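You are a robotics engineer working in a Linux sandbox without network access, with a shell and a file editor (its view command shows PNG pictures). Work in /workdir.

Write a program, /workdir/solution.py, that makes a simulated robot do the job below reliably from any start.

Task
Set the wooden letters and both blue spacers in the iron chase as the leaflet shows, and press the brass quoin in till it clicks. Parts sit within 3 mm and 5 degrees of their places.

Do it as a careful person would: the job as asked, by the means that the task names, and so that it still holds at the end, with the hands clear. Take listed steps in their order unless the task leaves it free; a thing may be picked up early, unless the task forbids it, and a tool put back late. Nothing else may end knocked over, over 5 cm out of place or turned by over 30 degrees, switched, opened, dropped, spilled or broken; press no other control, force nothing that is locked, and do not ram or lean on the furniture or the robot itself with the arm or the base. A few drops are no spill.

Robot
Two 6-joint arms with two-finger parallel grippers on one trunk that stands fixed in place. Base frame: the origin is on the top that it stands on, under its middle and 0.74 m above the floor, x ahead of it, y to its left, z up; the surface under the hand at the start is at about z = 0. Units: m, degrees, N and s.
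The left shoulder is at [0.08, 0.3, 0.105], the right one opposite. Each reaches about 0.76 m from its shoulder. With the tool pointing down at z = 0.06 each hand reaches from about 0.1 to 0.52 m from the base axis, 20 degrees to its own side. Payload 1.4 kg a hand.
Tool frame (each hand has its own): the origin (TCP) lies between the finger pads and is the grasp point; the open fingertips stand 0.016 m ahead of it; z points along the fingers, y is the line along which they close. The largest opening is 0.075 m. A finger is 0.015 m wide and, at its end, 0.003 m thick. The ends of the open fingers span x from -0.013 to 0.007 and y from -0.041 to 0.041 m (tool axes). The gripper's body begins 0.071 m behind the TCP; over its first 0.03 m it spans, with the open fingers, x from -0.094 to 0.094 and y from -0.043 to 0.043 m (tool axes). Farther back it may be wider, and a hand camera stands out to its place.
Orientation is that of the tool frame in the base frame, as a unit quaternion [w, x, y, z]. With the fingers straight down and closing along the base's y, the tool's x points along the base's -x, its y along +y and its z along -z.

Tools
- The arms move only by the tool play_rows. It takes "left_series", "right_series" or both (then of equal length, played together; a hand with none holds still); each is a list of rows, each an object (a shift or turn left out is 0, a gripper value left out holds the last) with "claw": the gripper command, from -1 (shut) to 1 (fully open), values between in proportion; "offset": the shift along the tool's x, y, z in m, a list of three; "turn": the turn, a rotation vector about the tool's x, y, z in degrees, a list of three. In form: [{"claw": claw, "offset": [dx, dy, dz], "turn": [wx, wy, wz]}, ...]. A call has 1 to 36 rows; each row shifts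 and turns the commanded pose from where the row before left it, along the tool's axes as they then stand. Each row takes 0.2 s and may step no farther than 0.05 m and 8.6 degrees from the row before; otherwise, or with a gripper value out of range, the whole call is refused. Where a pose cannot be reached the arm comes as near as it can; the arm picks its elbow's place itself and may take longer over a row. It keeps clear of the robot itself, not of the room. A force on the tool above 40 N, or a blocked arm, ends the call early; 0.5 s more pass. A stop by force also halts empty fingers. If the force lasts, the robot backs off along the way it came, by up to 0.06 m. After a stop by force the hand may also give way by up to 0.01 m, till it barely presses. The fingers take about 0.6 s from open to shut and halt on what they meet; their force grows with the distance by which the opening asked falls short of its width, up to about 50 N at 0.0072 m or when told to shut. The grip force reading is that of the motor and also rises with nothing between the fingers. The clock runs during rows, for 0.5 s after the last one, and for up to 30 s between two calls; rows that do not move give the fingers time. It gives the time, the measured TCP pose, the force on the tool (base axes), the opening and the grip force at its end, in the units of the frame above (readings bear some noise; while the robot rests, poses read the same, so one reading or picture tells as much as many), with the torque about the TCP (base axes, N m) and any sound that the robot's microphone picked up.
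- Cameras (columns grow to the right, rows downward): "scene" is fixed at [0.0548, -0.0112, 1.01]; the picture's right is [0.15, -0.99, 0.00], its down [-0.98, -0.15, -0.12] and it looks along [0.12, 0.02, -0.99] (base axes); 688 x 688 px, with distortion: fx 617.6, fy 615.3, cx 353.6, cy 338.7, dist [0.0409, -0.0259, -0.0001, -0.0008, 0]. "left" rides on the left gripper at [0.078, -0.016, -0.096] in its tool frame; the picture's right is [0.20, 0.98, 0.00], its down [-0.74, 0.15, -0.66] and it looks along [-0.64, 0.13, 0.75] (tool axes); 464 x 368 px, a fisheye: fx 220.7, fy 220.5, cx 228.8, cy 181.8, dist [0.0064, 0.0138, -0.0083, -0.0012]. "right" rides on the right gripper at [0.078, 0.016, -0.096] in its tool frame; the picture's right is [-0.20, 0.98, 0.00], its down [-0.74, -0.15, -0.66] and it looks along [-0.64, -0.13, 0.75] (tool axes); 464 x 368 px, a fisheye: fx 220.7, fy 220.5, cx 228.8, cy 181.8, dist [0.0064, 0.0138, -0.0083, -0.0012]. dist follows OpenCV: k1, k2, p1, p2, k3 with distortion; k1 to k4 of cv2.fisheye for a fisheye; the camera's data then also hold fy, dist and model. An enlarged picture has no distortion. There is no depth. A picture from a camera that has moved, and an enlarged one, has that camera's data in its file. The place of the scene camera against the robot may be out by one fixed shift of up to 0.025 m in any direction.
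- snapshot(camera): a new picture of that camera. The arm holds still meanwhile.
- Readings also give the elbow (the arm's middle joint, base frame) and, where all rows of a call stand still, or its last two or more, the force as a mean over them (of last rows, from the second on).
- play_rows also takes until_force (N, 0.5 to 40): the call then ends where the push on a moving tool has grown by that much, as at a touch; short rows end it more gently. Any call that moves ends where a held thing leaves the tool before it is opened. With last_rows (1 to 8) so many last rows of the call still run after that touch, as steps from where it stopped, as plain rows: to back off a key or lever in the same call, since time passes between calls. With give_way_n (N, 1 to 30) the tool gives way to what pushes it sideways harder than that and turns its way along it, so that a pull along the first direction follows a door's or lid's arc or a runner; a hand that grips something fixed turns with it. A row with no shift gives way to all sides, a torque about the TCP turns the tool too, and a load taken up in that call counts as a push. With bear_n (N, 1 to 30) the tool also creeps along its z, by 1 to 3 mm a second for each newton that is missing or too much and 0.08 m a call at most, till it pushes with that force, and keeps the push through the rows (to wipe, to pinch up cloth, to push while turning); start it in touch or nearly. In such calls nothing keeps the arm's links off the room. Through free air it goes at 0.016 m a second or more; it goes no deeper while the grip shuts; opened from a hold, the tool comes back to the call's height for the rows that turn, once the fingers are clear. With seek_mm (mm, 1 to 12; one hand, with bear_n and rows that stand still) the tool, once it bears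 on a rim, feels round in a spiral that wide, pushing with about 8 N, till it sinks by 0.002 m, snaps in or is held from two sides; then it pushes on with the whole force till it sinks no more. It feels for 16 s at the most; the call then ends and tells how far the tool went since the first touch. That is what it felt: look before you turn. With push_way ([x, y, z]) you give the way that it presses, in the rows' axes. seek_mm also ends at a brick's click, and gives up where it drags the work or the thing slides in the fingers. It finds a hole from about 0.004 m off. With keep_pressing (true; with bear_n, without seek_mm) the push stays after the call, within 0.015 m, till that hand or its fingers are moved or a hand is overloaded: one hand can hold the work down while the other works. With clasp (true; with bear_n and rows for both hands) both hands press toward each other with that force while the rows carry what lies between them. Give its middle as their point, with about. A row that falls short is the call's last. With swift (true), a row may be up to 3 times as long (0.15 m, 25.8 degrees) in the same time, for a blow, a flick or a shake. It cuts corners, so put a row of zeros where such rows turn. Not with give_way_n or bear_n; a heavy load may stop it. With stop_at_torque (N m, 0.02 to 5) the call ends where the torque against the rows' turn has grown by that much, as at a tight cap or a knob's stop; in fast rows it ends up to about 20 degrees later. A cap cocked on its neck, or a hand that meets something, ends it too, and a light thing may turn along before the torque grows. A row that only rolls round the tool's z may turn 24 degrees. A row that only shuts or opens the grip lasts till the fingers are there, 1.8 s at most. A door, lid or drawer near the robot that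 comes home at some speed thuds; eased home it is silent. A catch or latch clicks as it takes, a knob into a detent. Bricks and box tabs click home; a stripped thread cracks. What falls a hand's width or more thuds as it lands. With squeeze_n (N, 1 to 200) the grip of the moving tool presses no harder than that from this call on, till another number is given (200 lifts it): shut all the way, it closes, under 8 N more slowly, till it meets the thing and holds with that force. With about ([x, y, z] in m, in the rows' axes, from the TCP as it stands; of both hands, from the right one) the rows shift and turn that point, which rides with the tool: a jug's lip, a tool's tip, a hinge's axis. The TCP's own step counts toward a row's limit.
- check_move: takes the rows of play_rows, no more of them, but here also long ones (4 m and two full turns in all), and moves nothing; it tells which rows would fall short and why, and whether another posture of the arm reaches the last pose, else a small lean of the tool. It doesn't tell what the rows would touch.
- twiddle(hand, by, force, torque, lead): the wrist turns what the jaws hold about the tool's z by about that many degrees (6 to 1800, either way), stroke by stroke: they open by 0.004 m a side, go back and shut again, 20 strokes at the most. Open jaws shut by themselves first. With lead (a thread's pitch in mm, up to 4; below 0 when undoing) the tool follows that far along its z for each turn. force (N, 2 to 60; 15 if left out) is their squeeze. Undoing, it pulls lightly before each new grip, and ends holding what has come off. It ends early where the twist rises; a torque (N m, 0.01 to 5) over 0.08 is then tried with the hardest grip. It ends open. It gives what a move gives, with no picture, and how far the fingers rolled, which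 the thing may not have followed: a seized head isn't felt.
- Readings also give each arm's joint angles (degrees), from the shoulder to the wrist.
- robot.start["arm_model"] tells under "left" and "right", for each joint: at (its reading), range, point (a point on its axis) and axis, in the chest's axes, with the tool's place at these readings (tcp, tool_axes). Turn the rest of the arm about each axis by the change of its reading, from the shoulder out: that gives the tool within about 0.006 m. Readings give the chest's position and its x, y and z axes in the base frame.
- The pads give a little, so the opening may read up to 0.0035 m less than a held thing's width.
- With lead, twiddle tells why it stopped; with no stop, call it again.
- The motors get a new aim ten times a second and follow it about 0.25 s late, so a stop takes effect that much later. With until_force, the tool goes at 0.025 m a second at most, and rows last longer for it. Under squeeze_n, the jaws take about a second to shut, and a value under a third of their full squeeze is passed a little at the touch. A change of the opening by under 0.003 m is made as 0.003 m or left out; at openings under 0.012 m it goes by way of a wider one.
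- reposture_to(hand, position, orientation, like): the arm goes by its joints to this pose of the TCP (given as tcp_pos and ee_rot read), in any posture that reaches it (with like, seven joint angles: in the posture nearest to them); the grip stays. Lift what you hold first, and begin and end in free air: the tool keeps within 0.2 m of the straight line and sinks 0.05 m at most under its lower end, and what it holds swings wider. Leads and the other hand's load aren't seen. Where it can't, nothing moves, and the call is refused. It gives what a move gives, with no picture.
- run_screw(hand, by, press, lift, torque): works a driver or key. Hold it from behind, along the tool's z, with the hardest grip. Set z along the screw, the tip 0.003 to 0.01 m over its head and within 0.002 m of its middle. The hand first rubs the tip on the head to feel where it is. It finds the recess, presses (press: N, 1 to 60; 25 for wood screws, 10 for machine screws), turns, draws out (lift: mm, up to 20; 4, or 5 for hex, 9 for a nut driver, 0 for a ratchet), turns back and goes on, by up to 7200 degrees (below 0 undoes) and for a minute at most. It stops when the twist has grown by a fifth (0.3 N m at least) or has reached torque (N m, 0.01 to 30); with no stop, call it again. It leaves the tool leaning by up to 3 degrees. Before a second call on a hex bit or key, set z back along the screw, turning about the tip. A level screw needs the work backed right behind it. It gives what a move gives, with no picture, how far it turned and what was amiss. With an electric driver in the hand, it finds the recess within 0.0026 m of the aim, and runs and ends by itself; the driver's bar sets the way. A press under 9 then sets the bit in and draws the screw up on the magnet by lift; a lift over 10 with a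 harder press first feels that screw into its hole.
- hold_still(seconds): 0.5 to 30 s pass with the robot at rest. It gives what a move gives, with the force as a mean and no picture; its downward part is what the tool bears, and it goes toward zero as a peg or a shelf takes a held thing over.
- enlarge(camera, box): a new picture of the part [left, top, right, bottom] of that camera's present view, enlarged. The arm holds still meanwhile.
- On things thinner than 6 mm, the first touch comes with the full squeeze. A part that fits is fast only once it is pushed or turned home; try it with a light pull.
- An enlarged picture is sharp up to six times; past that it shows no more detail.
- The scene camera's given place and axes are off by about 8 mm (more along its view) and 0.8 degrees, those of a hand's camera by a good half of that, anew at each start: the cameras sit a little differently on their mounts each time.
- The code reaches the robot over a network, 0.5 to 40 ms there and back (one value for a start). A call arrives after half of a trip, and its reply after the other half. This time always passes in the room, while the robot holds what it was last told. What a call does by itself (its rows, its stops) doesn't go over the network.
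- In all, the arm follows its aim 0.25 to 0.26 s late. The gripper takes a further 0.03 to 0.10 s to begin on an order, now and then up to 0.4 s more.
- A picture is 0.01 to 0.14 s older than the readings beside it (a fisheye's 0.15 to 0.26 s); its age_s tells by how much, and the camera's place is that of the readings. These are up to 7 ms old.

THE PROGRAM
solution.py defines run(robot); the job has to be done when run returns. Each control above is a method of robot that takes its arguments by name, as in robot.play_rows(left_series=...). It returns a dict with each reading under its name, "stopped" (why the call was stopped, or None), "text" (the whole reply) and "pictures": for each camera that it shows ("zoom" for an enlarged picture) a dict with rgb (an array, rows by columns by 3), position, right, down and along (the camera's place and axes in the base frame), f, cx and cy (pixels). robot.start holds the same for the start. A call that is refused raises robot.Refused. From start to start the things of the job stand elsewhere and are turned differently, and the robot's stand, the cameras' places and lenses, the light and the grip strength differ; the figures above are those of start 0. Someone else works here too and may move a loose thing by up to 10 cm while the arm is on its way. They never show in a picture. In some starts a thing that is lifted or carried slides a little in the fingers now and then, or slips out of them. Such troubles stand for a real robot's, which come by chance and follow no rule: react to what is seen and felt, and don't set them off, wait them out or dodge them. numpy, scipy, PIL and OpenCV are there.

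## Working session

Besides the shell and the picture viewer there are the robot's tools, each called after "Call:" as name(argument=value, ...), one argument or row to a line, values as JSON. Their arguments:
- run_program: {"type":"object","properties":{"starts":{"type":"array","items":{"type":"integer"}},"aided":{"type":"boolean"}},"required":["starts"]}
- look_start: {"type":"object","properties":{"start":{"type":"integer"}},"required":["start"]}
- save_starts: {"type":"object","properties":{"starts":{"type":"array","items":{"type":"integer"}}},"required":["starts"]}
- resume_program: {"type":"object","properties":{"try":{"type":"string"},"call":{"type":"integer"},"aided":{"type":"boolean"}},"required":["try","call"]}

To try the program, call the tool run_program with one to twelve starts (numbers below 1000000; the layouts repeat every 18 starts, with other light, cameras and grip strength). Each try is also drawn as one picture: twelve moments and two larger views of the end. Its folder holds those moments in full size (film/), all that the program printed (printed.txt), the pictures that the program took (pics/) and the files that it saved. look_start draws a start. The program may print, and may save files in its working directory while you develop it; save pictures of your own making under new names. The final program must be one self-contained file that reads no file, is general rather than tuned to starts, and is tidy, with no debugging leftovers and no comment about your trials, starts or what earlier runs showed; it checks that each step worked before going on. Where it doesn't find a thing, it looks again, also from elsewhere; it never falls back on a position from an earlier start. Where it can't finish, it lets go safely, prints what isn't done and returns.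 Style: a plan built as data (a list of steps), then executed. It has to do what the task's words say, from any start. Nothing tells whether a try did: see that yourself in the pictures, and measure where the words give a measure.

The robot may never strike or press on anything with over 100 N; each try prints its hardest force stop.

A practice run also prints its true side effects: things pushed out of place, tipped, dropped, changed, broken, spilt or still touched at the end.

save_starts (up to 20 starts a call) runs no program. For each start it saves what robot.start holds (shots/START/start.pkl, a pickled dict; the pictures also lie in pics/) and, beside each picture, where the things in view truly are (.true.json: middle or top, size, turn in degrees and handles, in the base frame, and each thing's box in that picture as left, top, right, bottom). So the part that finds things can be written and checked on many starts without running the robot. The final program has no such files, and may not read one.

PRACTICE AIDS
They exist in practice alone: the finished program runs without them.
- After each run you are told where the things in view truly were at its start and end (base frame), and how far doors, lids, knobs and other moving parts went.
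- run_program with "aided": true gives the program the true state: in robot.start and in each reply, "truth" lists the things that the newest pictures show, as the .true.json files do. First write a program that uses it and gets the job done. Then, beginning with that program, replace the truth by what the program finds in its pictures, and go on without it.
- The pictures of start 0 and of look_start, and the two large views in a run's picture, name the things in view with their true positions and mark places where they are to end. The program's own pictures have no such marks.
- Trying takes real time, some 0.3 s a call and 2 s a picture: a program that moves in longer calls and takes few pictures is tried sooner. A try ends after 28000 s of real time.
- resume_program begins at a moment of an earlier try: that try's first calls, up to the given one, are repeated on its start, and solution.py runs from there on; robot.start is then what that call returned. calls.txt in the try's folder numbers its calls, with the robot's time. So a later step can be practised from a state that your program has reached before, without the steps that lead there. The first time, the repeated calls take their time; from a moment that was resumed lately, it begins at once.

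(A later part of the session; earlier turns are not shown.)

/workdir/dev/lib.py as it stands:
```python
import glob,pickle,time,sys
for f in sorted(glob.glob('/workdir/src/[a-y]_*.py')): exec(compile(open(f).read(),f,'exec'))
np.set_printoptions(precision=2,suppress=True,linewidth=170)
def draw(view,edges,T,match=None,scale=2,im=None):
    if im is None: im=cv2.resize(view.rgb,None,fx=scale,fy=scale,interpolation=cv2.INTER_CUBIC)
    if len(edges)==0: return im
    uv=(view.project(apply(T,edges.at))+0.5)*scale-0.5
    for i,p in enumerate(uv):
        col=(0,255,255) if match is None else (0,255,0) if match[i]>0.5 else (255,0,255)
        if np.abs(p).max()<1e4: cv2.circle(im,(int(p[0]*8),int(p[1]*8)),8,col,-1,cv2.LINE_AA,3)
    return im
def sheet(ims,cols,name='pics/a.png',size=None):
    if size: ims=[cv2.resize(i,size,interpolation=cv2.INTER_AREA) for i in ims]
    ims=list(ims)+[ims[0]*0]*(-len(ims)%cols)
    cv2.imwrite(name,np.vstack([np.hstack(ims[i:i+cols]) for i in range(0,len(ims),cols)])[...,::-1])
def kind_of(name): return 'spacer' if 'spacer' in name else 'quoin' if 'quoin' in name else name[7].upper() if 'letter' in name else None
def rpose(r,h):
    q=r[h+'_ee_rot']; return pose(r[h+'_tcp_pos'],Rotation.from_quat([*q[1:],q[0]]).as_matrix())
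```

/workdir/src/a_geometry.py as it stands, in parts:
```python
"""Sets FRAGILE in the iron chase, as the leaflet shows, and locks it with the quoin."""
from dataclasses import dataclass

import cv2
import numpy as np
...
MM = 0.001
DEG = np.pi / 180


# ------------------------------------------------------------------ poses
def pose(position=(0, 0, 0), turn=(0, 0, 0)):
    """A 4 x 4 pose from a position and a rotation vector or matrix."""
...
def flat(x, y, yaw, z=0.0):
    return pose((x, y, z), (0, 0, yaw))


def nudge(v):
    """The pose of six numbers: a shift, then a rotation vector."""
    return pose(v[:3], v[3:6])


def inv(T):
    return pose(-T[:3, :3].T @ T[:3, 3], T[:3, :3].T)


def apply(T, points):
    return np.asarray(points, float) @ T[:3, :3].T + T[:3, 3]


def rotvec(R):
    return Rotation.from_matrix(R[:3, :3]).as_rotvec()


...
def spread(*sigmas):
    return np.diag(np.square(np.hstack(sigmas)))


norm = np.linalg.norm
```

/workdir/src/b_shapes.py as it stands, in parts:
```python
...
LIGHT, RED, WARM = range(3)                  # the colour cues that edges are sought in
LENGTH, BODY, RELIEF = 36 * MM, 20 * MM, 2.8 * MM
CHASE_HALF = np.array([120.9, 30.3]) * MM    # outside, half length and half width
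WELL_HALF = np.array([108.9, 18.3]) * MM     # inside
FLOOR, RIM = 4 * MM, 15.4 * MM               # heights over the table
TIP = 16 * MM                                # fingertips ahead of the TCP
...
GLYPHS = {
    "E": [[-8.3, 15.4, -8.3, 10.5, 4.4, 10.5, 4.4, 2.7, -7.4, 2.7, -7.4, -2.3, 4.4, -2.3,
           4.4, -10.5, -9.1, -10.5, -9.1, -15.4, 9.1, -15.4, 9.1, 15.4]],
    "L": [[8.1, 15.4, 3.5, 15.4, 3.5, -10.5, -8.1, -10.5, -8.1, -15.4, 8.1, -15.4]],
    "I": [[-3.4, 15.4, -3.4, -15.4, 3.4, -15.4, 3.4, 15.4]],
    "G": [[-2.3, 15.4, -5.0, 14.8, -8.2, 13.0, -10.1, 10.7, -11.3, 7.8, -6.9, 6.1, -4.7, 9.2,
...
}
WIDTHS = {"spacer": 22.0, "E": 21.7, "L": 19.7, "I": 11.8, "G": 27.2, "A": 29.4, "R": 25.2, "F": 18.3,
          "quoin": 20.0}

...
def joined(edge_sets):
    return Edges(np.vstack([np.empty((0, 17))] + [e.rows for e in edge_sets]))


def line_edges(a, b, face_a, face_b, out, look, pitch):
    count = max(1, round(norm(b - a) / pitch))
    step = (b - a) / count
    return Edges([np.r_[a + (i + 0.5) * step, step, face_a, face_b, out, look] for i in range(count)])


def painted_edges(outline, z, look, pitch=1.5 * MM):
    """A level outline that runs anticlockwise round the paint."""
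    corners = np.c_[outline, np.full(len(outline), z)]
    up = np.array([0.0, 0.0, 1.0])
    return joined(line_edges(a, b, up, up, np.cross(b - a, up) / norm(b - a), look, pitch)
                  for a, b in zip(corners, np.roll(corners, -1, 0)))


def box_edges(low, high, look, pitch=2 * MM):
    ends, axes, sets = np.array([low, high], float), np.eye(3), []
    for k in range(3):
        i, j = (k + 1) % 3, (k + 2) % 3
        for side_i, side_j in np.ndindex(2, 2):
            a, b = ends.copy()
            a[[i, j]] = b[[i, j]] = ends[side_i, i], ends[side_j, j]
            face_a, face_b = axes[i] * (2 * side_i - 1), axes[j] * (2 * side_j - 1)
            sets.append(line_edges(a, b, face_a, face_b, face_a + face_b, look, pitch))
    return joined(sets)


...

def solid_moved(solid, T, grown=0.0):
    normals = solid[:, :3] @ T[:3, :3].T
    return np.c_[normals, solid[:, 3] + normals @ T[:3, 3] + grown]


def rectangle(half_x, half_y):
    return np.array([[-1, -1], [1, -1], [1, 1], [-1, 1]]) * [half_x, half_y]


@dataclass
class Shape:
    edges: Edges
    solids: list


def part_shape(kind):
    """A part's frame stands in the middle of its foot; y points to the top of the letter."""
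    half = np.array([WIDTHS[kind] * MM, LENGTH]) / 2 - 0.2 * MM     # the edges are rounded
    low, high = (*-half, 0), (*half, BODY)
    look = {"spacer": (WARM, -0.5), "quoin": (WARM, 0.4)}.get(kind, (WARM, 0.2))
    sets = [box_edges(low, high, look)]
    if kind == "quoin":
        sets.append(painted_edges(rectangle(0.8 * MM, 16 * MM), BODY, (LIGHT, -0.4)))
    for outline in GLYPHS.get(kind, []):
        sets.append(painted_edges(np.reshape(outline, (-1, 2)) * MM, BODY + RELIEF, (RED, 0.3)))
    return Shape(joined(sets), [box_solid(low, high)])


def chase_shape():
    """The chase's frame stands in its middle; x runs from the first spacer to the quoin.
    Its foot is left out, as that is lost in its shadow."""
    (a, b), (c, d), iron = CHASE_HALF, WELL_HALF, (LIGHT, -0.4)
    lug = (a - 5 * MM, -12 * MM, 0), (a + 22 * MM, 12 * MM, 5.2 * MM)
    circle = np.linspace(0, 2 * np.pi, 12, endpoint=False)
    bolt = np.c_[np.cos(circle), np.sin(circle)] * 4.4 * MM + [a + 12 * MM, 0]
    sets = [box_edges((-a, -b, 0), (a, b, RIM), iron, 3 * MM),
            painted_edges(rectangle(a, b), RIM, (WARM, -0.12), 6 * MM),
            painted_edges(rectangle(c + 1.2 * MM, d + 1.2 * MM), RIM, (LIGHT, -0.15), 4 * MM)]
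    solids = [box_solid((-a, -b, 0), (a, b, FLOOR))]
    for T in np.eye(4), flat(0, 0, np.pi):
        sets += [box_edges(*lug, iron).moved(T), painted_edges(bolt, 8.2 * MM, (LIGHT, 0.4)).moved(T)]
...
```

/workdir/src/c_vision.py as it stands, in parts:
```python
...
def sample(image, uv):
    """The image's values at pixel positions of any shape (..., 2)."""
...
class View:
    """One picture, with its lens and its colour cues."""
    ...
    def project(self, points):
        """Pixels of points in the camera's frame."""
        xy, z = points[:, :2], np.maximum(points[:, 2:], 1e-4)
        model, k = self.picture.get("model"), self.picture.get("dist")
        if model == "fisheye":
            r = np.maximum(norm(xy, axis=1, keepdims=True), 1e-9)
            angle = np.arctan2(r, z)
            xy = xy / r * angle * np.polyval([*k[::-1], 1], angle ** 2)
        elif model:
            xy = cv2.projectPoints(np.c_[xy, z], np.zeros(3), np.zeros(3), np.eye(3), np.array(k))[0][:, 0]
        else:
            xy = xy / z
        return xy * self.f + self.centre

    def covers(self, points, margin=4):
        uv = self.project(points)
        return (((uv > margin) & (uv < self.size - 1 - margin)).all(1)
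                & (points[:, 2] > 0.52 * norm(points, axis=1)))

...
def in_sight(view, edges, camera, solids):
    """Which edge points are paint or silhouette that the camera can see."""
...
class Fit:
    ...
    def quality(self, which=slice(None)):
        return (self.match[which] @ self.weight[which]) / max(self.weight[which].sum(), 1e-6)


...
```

View /workdir/pics/a.png

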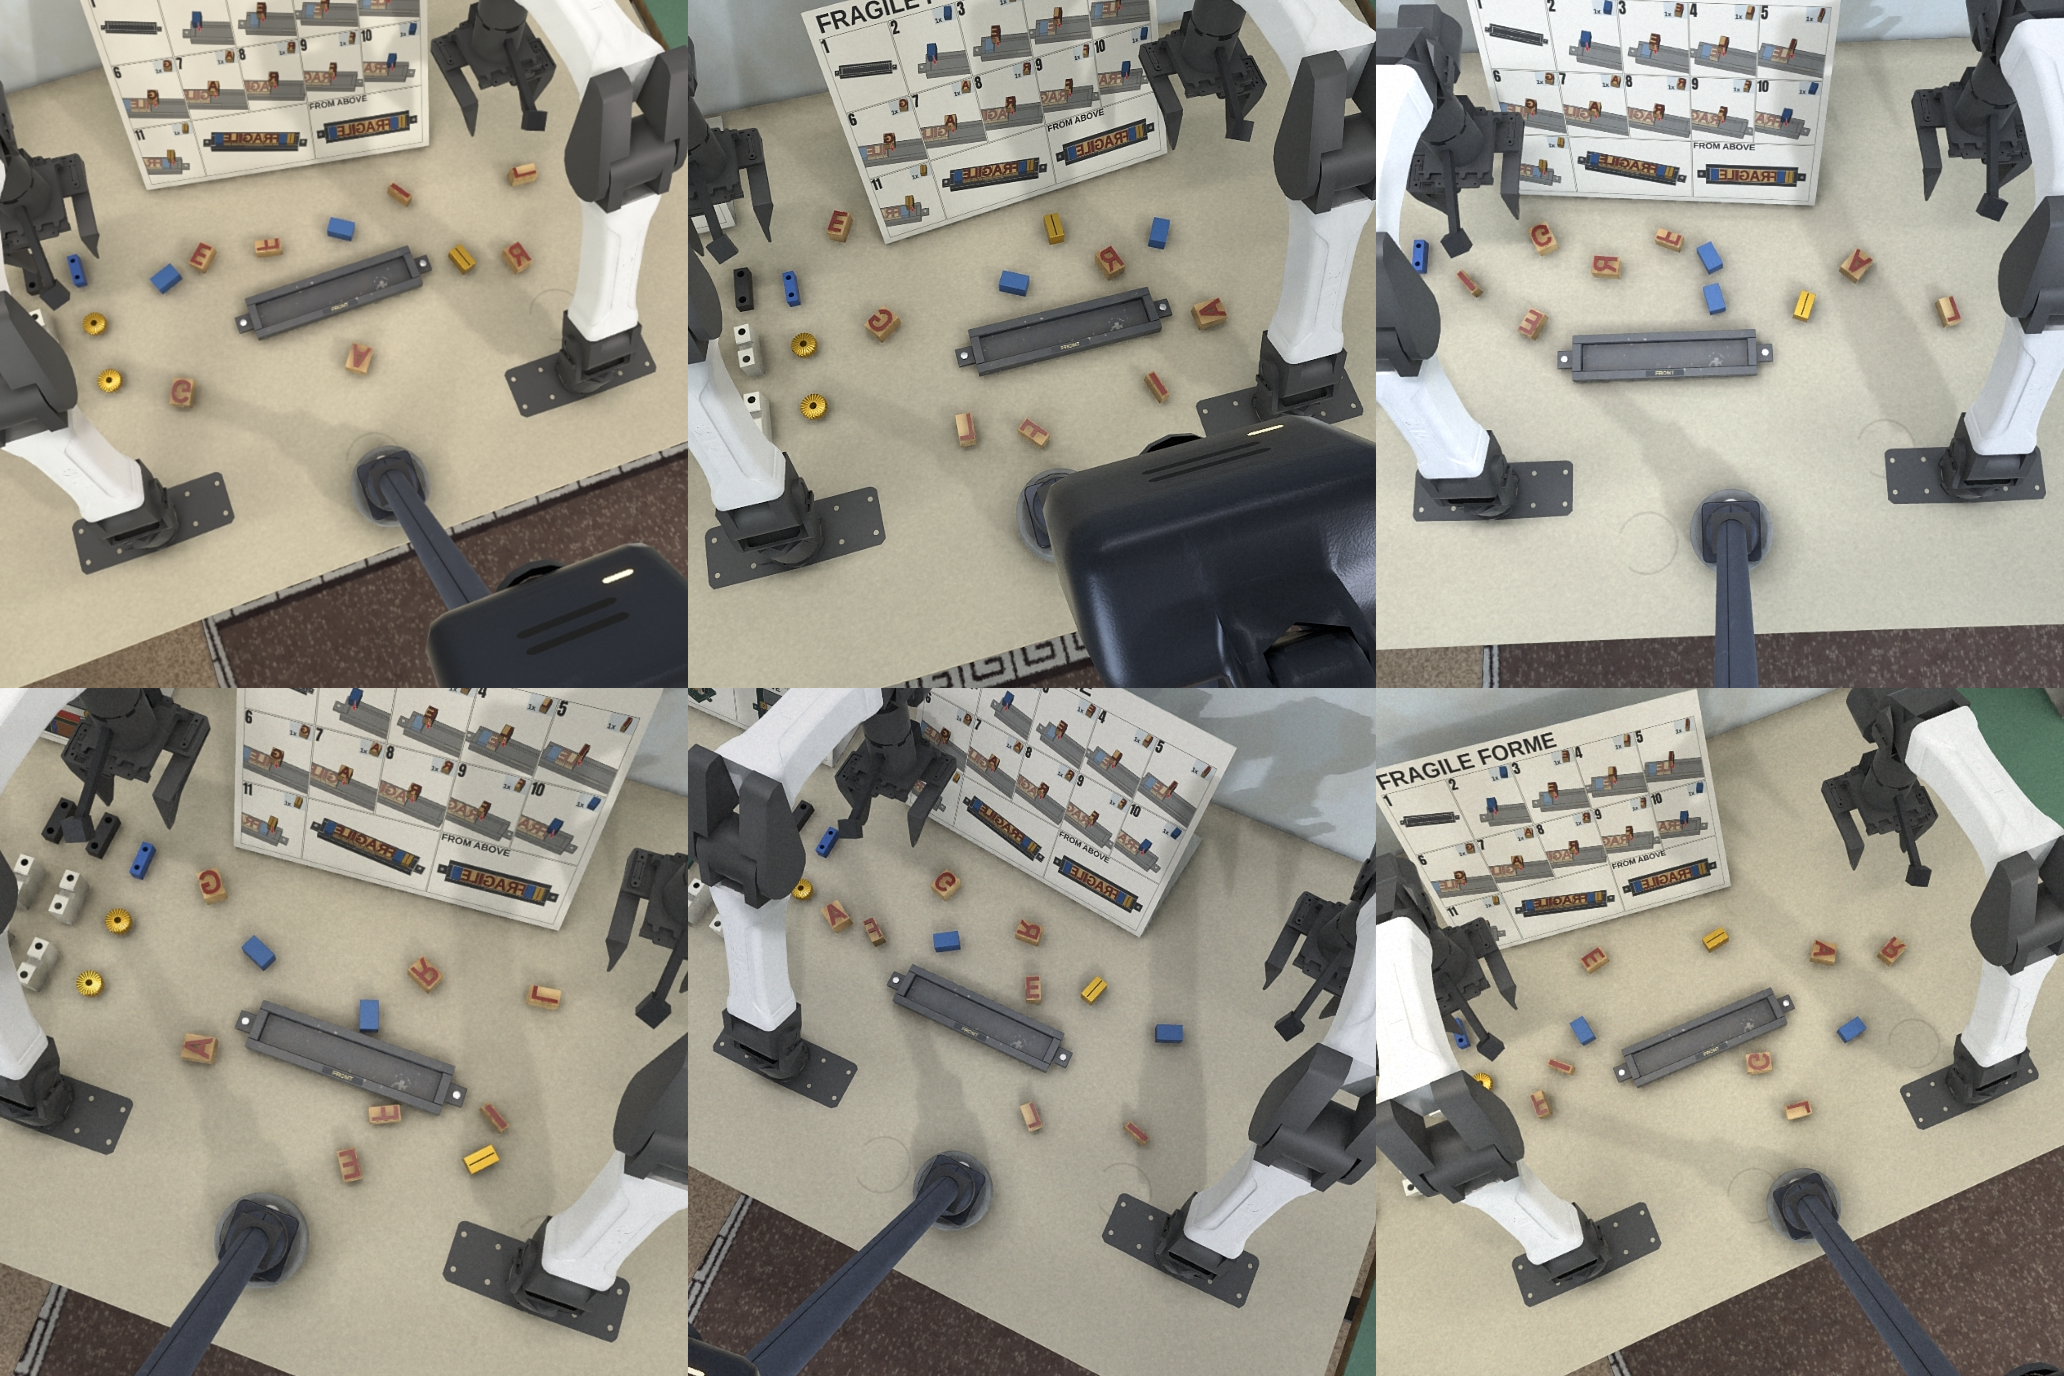

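```bash
cd /workdir && cat > dev/t9.py <<'E'
exec(open('dev/lib.py').read())
sys.path.insert(0,'dev');import base
sets=pickle.load(open('dev/sets.pkl','rb'));W=np.array([0.45,1.25,1,0.55,0.62,0.65])
import itertools
for j in range(6):
    print('J',j+1)
    for run,h,rows in sets:
        q=np.array([r['q'][j] for r in rows]);d=np.array([r['dq'][j]*W[j] for r in rows]);tau=np.array([r['tau'][j] for r in rows]);mv=np.r_[0,np.diff(q)]/DEG
        o=[]
        for s in(1,-1):
            k=mv*s>1.5
            o.append(f"{d[k].mean():5.2f} sd {d[k].std():.2f} n{k.sum():2d} slope {np.polyfit(tau[k],d[k],1)[0] if j in(1,2,3) else 0:5.2f}")
        print('  ',run,h[0],*o,tau.min().round(2),tau.max().round(2))
E
python3 dev/t9.py 2>&1 | grep -v Warn; ls runs/009_start6 runs/009_start6/film; ls runs/009_start6/pics | head -5; cat runs/009_start6/pics/$(ls runs/009_start6/pics | head -1)
```

```text
  o.append(f"{d[k].mean():5.2f} sd {d[k].std():.2f} n{k.sum():2d} slope {np.polyfit(tau[k],d[k],1)[0] if j in(1,2,3) else 0:5.2f}")
  ret = ret.dtype.type(ret / rcount)
  ret = _var(a, axis=axis, dtype=dtype, out=out, ddof=ddof,
  arrmean = um.true_divide(arrmean, div, out=arrmean,
  ret = ret.dtype.type(ret / rcount)
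J 1
   009_start6 l  0.12 sd 0.18 n 9 slope  0.00 -0.06 sd 0.19 n 9 slope  0.00 0.0 0.0
   009_start6 r  0.18 sd 0.26 n 9 slope  0.00 -0.18 sd 0.29 n10 slope  0.00 0.0 0.0
   009_start13 l  0.14 sd 0.20 n 9 slope  0.00 -0.11 sd 0.20 n 9 slope  0.00 0.0 0.0
   009_start13 r  0.08 sd 0.22 n 9 slope  0.00 -0.09 sd 0.24 n10 slope  0.00 0.0 0.0
   009_start15 l  0.14 sd 0.19 n 9 slope  0.00 -0.06 sd 0.22 n 9 slope  0.00 0.0 0.0
   009_start15 r  0.02 sd 0.19 n 9 slope  0.00 -0.07 sd 0.18 n10 slope  0.00 0.0 0.0
J 2
   009_start6 l  1.00 sd 0.18 n 9 slope  0.15 -1.00 sd 0.22 n 9 slope -0.07 2.5 8.54
   009_start6 r  0.99 sd 0.11 n 9 slope  0.07 -0.93 sd 0.13 n 7 slope -0.08 3.03 8.75
   009_start13 l  0.91 sd 0.16 n 9 slope  0.06 -0.93 sd 0.28 n 9 slope -0.12 2.46 8.57
   009_start13 r  0.94 sd 0.16 n 9 slope  0.12 -0.88 sd 0.18 n 7 slope -0.12 3.04 8.74
   009_start15 l  0.99 sd 0.17 n10 slope  0.07 -1.07 sd 0.22 n 9 slope -0.11 2.49 8.57
   009_start15 r  1.02 sd 0.14 n 9 slope  0.07 -0.95 sd 0.21 n 7 slope -0.16 3.04 8.74
J 3
   009_start6 l  0.80 sd 0.11 n13 slope  0.03 -1.01 sd 0.14 n10 slope -0.31 4.12 4.59
   009_start6 r  0.75 sd 0.16 n17 slope -0.49 -0.93 sd 0.13 n 9 slope  0.51 4.15 4.54
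   009_start13 l  0.72 sd 0.10 n15 slope -0.15 -1.03 sd 0.14 n10 slope  0.11 4.13 4.59
   009_start13 r  0.71 sd 0.19 n17 slope  0.40 -0.97 sd 0.15 n 9 slope -0.71 4.16 4.54
   009_start15 l  0.76 sd 0.13 n15 slope  0.21 -1.01 sd 0.16 n10 slope  0.36 4.12 4.59
   009_start15 r  0.75 sd 0.17 n16 slope  0.09 -1.08 sd 0.19 n 9 slope -0.40 4.15 4.54
J 4
   009_start6 l  0.50 sd 0.15 n10 slope  0.27 -0.62 sd 0.14 n13 slope -0.14 -0.25 0.14
   009_start6 r  0.37 sd 0.12 n10 slope -0.23 -0.53 sd 0.17 n14 slope  0.22 -0.23 0.13
   009_start13 l  0.49 sd 0.13 n11 slope -0.04 -0.49 sd 0.12 n14 slope  0.15 -0.25 0.13
   009_start13 r  0.46 sd 0.12 n10 slope  0.41 -0.57 sd 0.14 n13 slope -0.20 -0.23 0.13
   009_start15 l  0.46 sd 0.17 n11 slope -0.22 -0.59 sd 0.15 n14 slope -0.59 -0.25 0.13
   009_start15 r  0.58 sd 0.14 n 9 slope  0.39 -0.57 sd 0.14 n14 slope -0.20 -0.23 0.13
J 5
   009_start6 l   nan sd nan n 0 slope  0.00   nan sd nan n 0 slope  0.00 -0.36 0.39
   009_start6 r   nan sd nan n 0 slope  0.00   nan sd nan n 0 slope  0.00 -0.39 0.38
   009_start13 l   nan sd nan n 0 slope  0.00   nan sd nan n 0 slope  0.00 -0.36 0.39
   009_start13 r   nan sd nan n 0 slope  0.00   nan sd nan n 0 slope  0.00 -0.38 0.38
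   009_start15 l   nan sd nan n 0 slope  0.00   nan sd nan n 0 slope  0.00 -0.36 0.39
   009_start15 r   nan sd nan n 0 slope  0.00   nan sd nan n 0 slope  0.00 -0.39 0.38
J 6
   009_start6 l  0.69 sd 0.10 n 9 slope  0.00 -0.62 sd 0.10 n10 slope  0.00 -0.01 0.01
   009_start6 r  0.64 sd 0.12 n 9 slope  0.00 -0.65 sd 0.13 n 9 slope  0.00 -0.01 0.01
   009_start13 l  0.50 sd 0.12 n 9 slope  0.00 -0.56 sd 0.10 n10 slope  0.00 -0.0 0.01
   009_start13 r  0.56 sd 0.05 n 9 slope  0.00 -0.63 sd 0.07 n 9 slope  0.00 -0.01 0.01
   009_start15 l  0.68 sd 0.15 n 9 slope  0.00 -0.72 sd 0.14 n10 slope  0.00 -0.0 0.01
   009_start15 r  0.56 sd 0.18 n 9 slope  0.00 -0.66 sd 0.14 n 9 slope  0.00 -0.01 0.01
runs/009_start6:
calls.txt
film
film.png
log.pkl
pics
printed.txt
solution.py

runs/009_start6/film:
00_0s.png
01_10s.png
02_27s.png
03_49s.png
04_65s.png
05_81s.png
06_97s.png
07_115s.png
08_136s.png
09_171s.png
10_202s.png
11_232s.png
000_left.json
000_left.png
000_right.json
000_right.png
000_scene.json
{"position": [0.3197, 0.2774, 0.2132], "right": [-0.208, 0.9781, -0.008], "down": [0.7413, 0.163, 0.651], "along": [0.638, 0.1295, -0.759], "f": 220.7, "cx": 228.8, "cy": 181.8, "fy": 220.5, "dist": [0.0064, 0.0138, -0.0083, -0.0012], "model": "fisheye", "age_s": 0.214}
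```

```bash
cd /workdir && python3 - <<'E'
s=open('src/b_shapes.py').read()
head=s[:s.index('def box_edges')]
tail='''def solid_moved(solid, T, grown=0.0):
    """A convex solid is a list of planes: outward normal, then distance."""
    normals = solid[:, :3] @ T[:3, :3].T
    return np.c_[normals, solid[:, 3] + normals @ T[:3, 3] + grown]


@dataclass
class Shape:
    edges: Edges
    solids: list

    def moved(self, T, grown=0.0):
        return Shape(self.edges.moved(T), [solid_moved(solid, T, grown) for solid in self.solids])

    def __add__(self, other):
        return Shape(joined([self.edges, other.edges]), self.solids + other.solids)


NOTHING = Shape(joined([]), [])


def frustum(foot, head, look=(LIGHT, -0.5), pitch=2 * MM):
    """The body between two level rectangles, each given as (x from, x to, y from, y to, z)."""
    corners = np.array([[[r[i], r[2 + j], r[4]] for i, j in np.ndindex(2, 2)] for r in (foot, head)])
    corners = corners.reshape(2, 2, 2, 3)
    planes, sets = np.zeros((3, 2, 4)), []
    for axis, side in np.ndindex(3, 2):
        a, b, c, d = corners.take(side, axis).reshape(4, 3)
        normal = np.cross(d - a, c - b)
        normal *= np.sign(normal @ (a - corners.mean((0, 1, 2)))) / norm(normal)
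        planes[axis, side] = *normal, normal @ a
    for (i, j), (side_i, side_j) in product([(0, 1), (0, 2), (1, 2)], np.ndindex(2, 2)):
        face_a, face_b = planes[i, side_i, :3], planes[j, side_j, :3]
        sets.append(line_edges(*corners.take(side_j, j).take(side_i, i), face_a, face_b,
                               face_a + face_b, look, pitch))
    return Shape(joined(sets), [planes.reshape(6, 4)])


def box(low, high, *how):
    span = low[0], high[0], low[1], high[1]
    return frustum((*span, low[2]), (*span, high[2]), *how)


def paint(outline, z, look, pitch=1.5 * MM):
    """A level outline that runs anticlockwise round the paint."""
    corners = np.c_[outline, np.full(len(outline), z)]
    return Shape(joined(line_edges(a, b, UP, UP, np.cross(b - a, UP) / norm(b - a), look, pitch)
                        for a, b in zip(corners, np.roll(corners, -1, 0))), [])


def rectangle(half_x, half_y):
    return np.array([[-1, -1], [1, -1], [1, 1], [-1, 1]]) * [half_x, half_y]


def part_shape(kind):
    """A part's frame stands in the middle of its foot; y points to the top of the letter."""
    half = np.array([WIDTHS[kind], LENGTH]) / 2 - 0.2 * MM     # the edges are rounded
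    look = {"spacer": (WARM, -0.5), "quoin": (WARM, 0.4)}.get(kind, (WARM, 0.2))
    shape = box((*-half, 0), (*half, BODY), look)
    if kind == "quoin":
        shape += paint(rectangle(0.8 * MM, 16 * MM), BODY, (LIGHT, -0.4))
    for outline in GLYPHS.get(kind, []):
        shape += paint(np.reshape(outline, (-1, 2)) * MM, BODY + RELIEF, (RED, 0.3))
    return shape


def chase_shape():
    """The chase's frame stands in its middle; x runs from the first spacer to the quoin.
    The edges of its foot are left out, as they are lost in its shadow."""
    (a, b), (c, d), iron = CHASE_HALF, WELL_HALF, (LIGHT, -0.4)
    circle = np.linspace(0, 2 * np.pi, 12, endpoint=False)
    bolt = np.c_[np.cos(circle), np.sin(circle)] * 4.4 * MM + [a + 12 * MM, 0]
    half = box((a - 5 * MM, -12 * MM, 0), (a + 22 * MM, 12 * MM, 5.2 * MM), iron)
    half += paint(bolt, 8.2 * MM, (LIGHT, 0.4))
    half.solids += box((-a, d, 0), (a, b, RIM)).solids + box((c, -b, 0), (a, b, RIM)).solids
    shape = (half + half.moved(flat(0, 0, np.pi))
             + Shape(box((-a, -b, 0), (a, b, RIM), iron, 3 * MM).edges, box((-a, -b, 0), (a, b, FLOOR)).solids)
             + paint(rectangle(a, b), RIM, (WARM, -0.12), 6 * MM)
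             + paint(rectangle(c + 1.2 * MM, d + 1.2 * MM), RIM, (LIGHT, -0.15), 4 * MM))
    return Shape(shape.edges[shape.edges.at[:, 2] > 5 * MM], shape.solids)


def finger_shape(side):
    """One finger of the shut gripper, in the tool frame."""
    cuts = np.array([[-4.7, 7.0, -0.3, 2.8, 16.0], [-29.9, 6.9, 1.0, 7.5, -10.6],
                     [-47.1, 7.4, 2.0, 16.1, -32.0], [-70.0, 8.0, 2.0, 32.0, -71.0]]) * MM * [1, 1, side, side, 1]
    shape = sum((frustum(a, b, pitch=1.3 * MM) for a, b in zip(cuts, cuts[1:])), NOTHING)
    edges = shape.edges
    lengthwise = (edges.step[:, 2] != 0) & (edges.at[:, 2] > cuts[2, 4])
    return Shape(edges[lengthwise | (edges.at[:, 2] > TIP - 0.1 * MM)], shape.solids)


SHAPES = {kind: part_shape(kind) for kind in WIDTHS} | {"chase": chase_shape()}
FINGERS = {side: finger_shape(side) for side in (1, -1)}
HOUSING = box((-0.094, -0.06, -0.17), (0.012, 0.06, -0.066))


def gripper_shape(opening):
    """The fingers, and the housing as a thing that hides others."""
    return sum((finger.moved(pose((0, side * opening / 2, 0))) for side, finger in FINGERS.items()),
               Shape(NOTHING.edges, HOUSING.solids))
'''
a=head.index('def painted_edges');head=head[:a]
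head=head.replace('''WIDTHS = {"spacer": 22.0, "E": 21.7, "L": 19.7, "I": 11.8, "G": 27.2, "A": 29.4, "R": 25.2, "F": 18.3,
          "quoin": 20.0}''','''WIDTHS = {"spacer": 22.0 * MM, "quoin": 20.0 * MM, "E": 21.7 * MM, "L": 19.7 * MM, "I": 11.8 * MM,
          "G": 27.2 * MM, "A": 29.4 * MM, "R": 25.2 * MM, "F": 18.3 * MM}''')
open('src/b_shapes.py','w').write(head+tail)
s=open('src/a_geometry.py').read()
s=s.replace('from dataclasses import dataclass\n','from dataclasses import dataclass\nfrom itertools import product\n').replace('DEG = np.pi / 180\n','DEG = np.pi / 180\nUP = np.array([0.0, 0.0, 1.0])\n')
open('src/a_geometry.py','w').write(s)
E
cat > dev/t10.py <<'E'
exec(open('dev/lib.py').read())
out={};ims=[]
for run in('009_start6','009_start13','009_start15'):
    log=pickle.load(open(f'runs/{run}/log.pkl','rb'))
    for t,r in log:
        if t=='own':
            v=View(r['pictures']['zoom']);h=r['hand'];w=r['r'][h+'_width'];tool=rpose(r['r'],h);M=inv(tool)@v.given
            S=gripper_shape(w);e=S.edges[in_sight(v,S.edges,M,HOUSING.solids)];t0=time.time()
            F=fit(v,e,lambda x:inv(M@nudge(x)),spread([5*MM]*3,[0.6*DEG]*3));C=M@nudge(F.x)
            e=S.edges[in_sight(v,S.edges,C,HOUSING.solids)];F=fit(v,e,lambda x:inv(M@nudge(x)),spread([5*MM]*3,[0.6*DEG]*3),F.x);C=M@nudge(F.x)
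            print(run,h,w,F.x*np.r_[[1000]*3,[57.3]*3],round(F.quality(),2),len(e),apply(inv(C),[0,0,TIP])*1000,round(time.time()-t0,2))
            if w>0.07:out[run,h]=(M,C)
            ims.append(draw(v,e,inv(C),F.match,1))
pickle.dump(out,open('dev/mounts.pkl','wb'));sheet(ims[9:],3)
E
python3 dev/t10.py
```

```text
009_start6 left 0.075 [ 1.32 -2.65 -7.13 -0.1   0.3   0.11] 0.93 195 [ -1.19 -10.35 143.43] 0.06
009_start6 left 0.049 [ 1.31 -2.67 -7.14 -0.13  0.29  0.  ] 0.94 198 [ -1.14 -10.36 143.39] 0.06
009_start6 left 0.023 [ 0.92 -2.49 -6.3   0.04  0.48  0.02] 0.98 176 [ -1.16 -10.2  142.66] 0.06
009_start6 right 0.075 [-6.58 -1.53  6.92  0.08  0.48  0.53] 0.99 188 [  4.21 -10.87 130.3 ] 0.06
009_start6 right 0.049 [-6.7  -1.78  7.04  0.1   0.46  0.54] 1.0 198 [  4.17 -10.93 130.33] 0.06
009_start6 right 0.023 [-6.8  -1.9   6.77 -0.1   0.5   0.53] 0.9 198 [  4.19 -11.17 130.65] 0.05
009_start13 left 0.075 [ 2.23 -2.66  5.81 -0.42 -0.04 -0.32] 0.96 188 [ -1.39 -10.91 130.66] 0.06
009_start13 left 0.0489 [ 2.02 -2.59  6.05 -0.41  0.04 -0.35] 0.92 198 [ -1.32 -10.92 130.44] 0.06
009_start13 left 0.0231 [ 2.29 -2.37  5.06 -0.36  0.02 -0.43] 0.93 198 [ -1.31 -10.95 130.91] 0.06
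009_start13 right 0.075 [ 1.44 -2.36  1.69 -0.04  0.4  -0.35] 0.95 192 [ -3.23 -10.65 135.26] 0.06
009_start13 right 0.0489 [ 1.23 -2.48  1.99 -0.05  0.48 -0.34] 0.96 198 [ -3.26 -10.63 134.97] 0.06
009_start13 right 0.0231 [ 2.02 -2.15  2.68  0.21  0.1  -0.2 ] 0.89 176 [ -3.17 -10.34 134.29] 0.04
009_start15 left 0.075 [-1.93  0.17 -1.87  0.15  0.13  0.6 ] 0.95 194 [  0.65 -12.8  138.03] 0.05
009_start15 left 0.049 [-1.76  0.34 -1.94  0.17  0.03  0.57] 0.94 198 [  0.69 -12.85 138.03] 0.05
009_start15 left 0.023 [-2.27  0.65 -0.92  0.4   0.26  0.45] 0.96 176 [  0.63 -12.59 137.14] 0.06
009_start15 right 0.075 [ 0.06  1.21 -0.41 -0.06  0.33 -0.14] 0.96 196 [  0.52 -14.28 137.87] 0.06
009_start15 right 0.049 [ 0.12  0.96 -0.6  -0.01  0.27 -0.05] 0.94 198 [  0.44 -14.26 137.78] 0.06
009_start15 right 0.023 [-0.02  1.12  0.03  0.05  0.38 -0.04] 0.98 198 [  0.4  -14.24 137.57] 0.06
```

```bash
cd /workdir && cat > dev/t11.py <<'E'
exec(open('dev/lib.py').read())
sets=pickle.load(open('dev/sets.pkl','rb'));mounts=pickle.load(open('dev/mounts.pkl','rb'))
def solve(own,shared,passing,label,show=False):
    A=[];b=[];n=sum(f(sets[0][2][0]).shape[1] for f,s in own)
    for i,(run,h,rows) in enumerate(sets):
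        M,C=mounts[run,h];d=inv(M)@C;m=np.r_[d[:3,3],rotvec(d)]
        for r in rows:
            O=np.hstack([f(r)*s for f,s in own]);S=np.hstack([f(r)*s for f,s in shared]);row=np.zeros((6,6*n));row[:,i*n:(i+1)*n]=O
            R=r['cov']+r['J']@spread(passing*DEG)@r['J'].T;L=np.linalg.cholesky(np.linalg.inv(R)).T
            A.append(L@np.c_[S,row]);b.append(L@(r['e']-m));r['ld']=np.linalg.slogdet(R)[1]
    A=np.vstack(A);b=np.hstack(b);H=A.T@A+np.eye(A.shape[1]);x=np.linalg.solve(H,A.T@b);res=b-A@x
    ev=res@res+x@x+np.linalg.slogdet(H)[1]+sum(r['ld'] for s in sets for r in s[2])
    if label:print(label,round(ev),round(res@res/len(b),2))
    if show:
        i=0;sd=np.sqrt(np.diag(np.linalg.inv(H)))
        for f,s in shared+own*6:
            k=f(rows[0]).shape[1];u=np.where(np.isin(f,[fb,fm])&(np.arange(k)<3),MM,DEG);print('   ',x[i:i+k]*s/u,sd[i:i+k]*s/u);i+=k
    return ev
fb=lambda r:r['B'];fj=lambda r:r['J'];ft=lambda r:r['J']*r['tau'];fd=lambda r:r['J']*np.clip(r['dq'],-1,1)
def fm(r):
    T=r['tool'];R=T[:3,:3];return np.block([[R,np.cross(R.T,-T[:3,3]).T],[0*R,R]])
own=[(fb,np.r_[[6*MM]*2,3*MM,[0.3*DEG]*3]),(fj,np.array([0.4,0.4,0.4,1.5,1.5,1.5])*DEG)]
sh=[(fm,np.r_[[2*MM]*3,[0.5*DEG]*3]),(ft,0.3*DEG),(fd,0.3*DEG),(fj,0.5*DEG),(fb,np.r_[[3*MM]*3,[0.5*DEG]*3])]
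from scipy.optimize import minimize
s=minimize(lambda p:solve(own,sh,np.exp(p),''),np.log(np.full(6,0.1)),method='Powell',options=dict(xtol=0.05,ftol=1e-4,maxfev=150));p=np.exp(s.x);print(p)
solve(own,sh,p,'all',True)
solve(own+[(fm,np.r_[[1*MM]*3,[0.1*DEG]*3])],sh,p,'own mount')
solve(own,sh[1:],p,'no shared mount');solve(own,sh[:1]+sh[2:],p,'no sag');solve(own,sh[2:3],p,'only backlash')
solve(own+[(ft,0.05*DEG)],sh,p,'own sag')
E
python3 dev/t11.py
```

```text
[0.07 0.03 0.04 0.13 0.09 0.06]
all -12345 1.55
    [-0.6   0.7  -0.17  0.01 -0.11  0.42] [0.24 0.3  1.55 0.02 0.08 0.38]
    [ 0.    0.06 -0.05  0.14  0.26  0.01] [0.3  0.01 0.05 0.17 0.2  0.3 ]
    [-0.23 -0.08 -0.02 -0.06 -0.08 -0.07] [0.01 0.01 0.01 0.01 0.04 0.01]
    [ 0.05 -0.03  0.36  0.13 -0.09  0.25] [0.19 0.18 0.26 0.39 0.39 0.39]
    [ 1.69 -0.66  0.35 -0.04 -0.65  0.07] [1.9  1.9  1.76 0.12 0.13 0.19]
    [-1.36  2.82 -0.62 -0.04 -0.47 -0.07] [1.92 1.92 1.53 0.15 0.14 0.26]
    [ 0.13  0.19  0.16 -0.71 -0.37 -0.08] [0.3  0.2  0.27 0.46 0.39 0.55]
    [ 6.4  -4.18 -0.6  -0.02 -0.23 -0.01] [1.92 1.92 1.48 0.15 0.15 0.26]
    [-0.01 -0.04  0.45  1.04 -0.99  1.51] [0.3  0.2  0.25 0.45 0.39 0.55]
    [-5.7  -0.12 -0.95  0.06  0.11 -0.1 ] [1.92 1.91 1.46 0.14 0.14 0.26]
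    [ 0.18  0.06 -0.69 -0.69  1.03  1.14] [0.3  0.19 0.25 0.45 0.39 0.55]
    [ 2.14 -2.4   0.65 -0.1  -0.    0.11] [1.93 1.92 1.49 0.16 0.14 0.26]
    [0.19 0.   0.22 0.07 0.63 2.23] [0.3  0.2  0.25 0.45 0.39 0.55]
    [11.89  0.55 -1.13  0.3   0.18  0.18] [1.92 1.91 1.46 0.14 0.14 0.26]
    [-0.32 -0.09  0.04  2.98 -1.31 -2.25] [0.3  0.19 0.25 0.45 0.39 0.55]
    [-6.61  0.71  2.99 -0.22  0.17 -0.08] [1.93 1.93 1.49 0.15 0.14 0.26]
    [-0.14 -0.14  0.05 -1.53  0.24 -0.32] [0.3  0.2  0.25 0.45 0.39 0.55]
own mount -12871 0.99
no shared mount -12301 1.61
no sag -12287 1.62
only backlash -11956 1.94
own sag -12350 1.53
```

```bash
cd /workdir && python3 - <<'E'
s=open('src/c_vision.py').read()
s=s.replace('''        elif model:
            xy = cv2.projectPoints(np.c_[xy, z], np.zeros(3), np.zeros(3), np.eye(3), np.array(k))[0][:, 0]
''','''        elif model:
            r2 = np.minimum(np.square(xy / z).sum(1, keepdims=True), 1)
            xy = xy / z * np.polyval([k[4], k[1], k[0], 1], r2)
''')
open('src/c_vision.py','w').write(s)
E
cat > dev/t12.py <<'E'
exec(open('dev/lib.py').read())
CELL=2*MM
GRID=np.mgrid[-0.02:0.62:CELL,-0.54:0.54:CELL].transpose(1,2,0)
ims=[]
for n in range(18):
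    v=View(pickle.load(open(f'shots/{n}/start.pkl','rb'))['pictures']['scene'])
    P=apply(inv(v.given),np.c_[GRID.reshape(-1,2),np.full(GRID[...,0].size,0.012)])
    uv=v.project(P).reshape(GRID.shape);seen=v.covers(P).reshape(GRID.shape[:2])
    rgb=sample(v.rgb.astype(np.float32),uv);cues=sample(v.cues,uv)
    mid=(np.abs(GRID-[0.25,0])<[0.2,0.22]).all(2)&seen
    c=cues-np.median(cues[mid],0);bright=rgb.max(2)/np.median(rgb.max(2)[mid])
    warm=(c[...,2]>0.16)|(c[...,1]>0.12);blue=c[...,2]<-0.6;dark=bright<0.62
    g=rgb.mean(2);line=cv2.morphologyEx(g,cv2.MORPH_BLACKHAT,np.ones((5,5)))/g>0.15
    other=(np.abs(c[...,2])>0.13)|line|(bright>1.2)
    o=rgb.copy()*0.8;o[other]=(0,200,0);o[dark]=0;o[warm]=(255,0,0);o[blue]=(0,0,255);o[~seen]=80
    ims.append(o[::-1,::-1].astype(np.uint8))
sheet(ims,3)
E
python3 dev/t12.py
```

```text
/workdir/dev/t12.py:13: RuntimeWarning: divide by zero encountered in divide
  g=rgb.mean(2);line=cv2.morphologyEx(g,cv2.MORPH_BLACKHAT,np.ones((5,5)))/g>0.15
```

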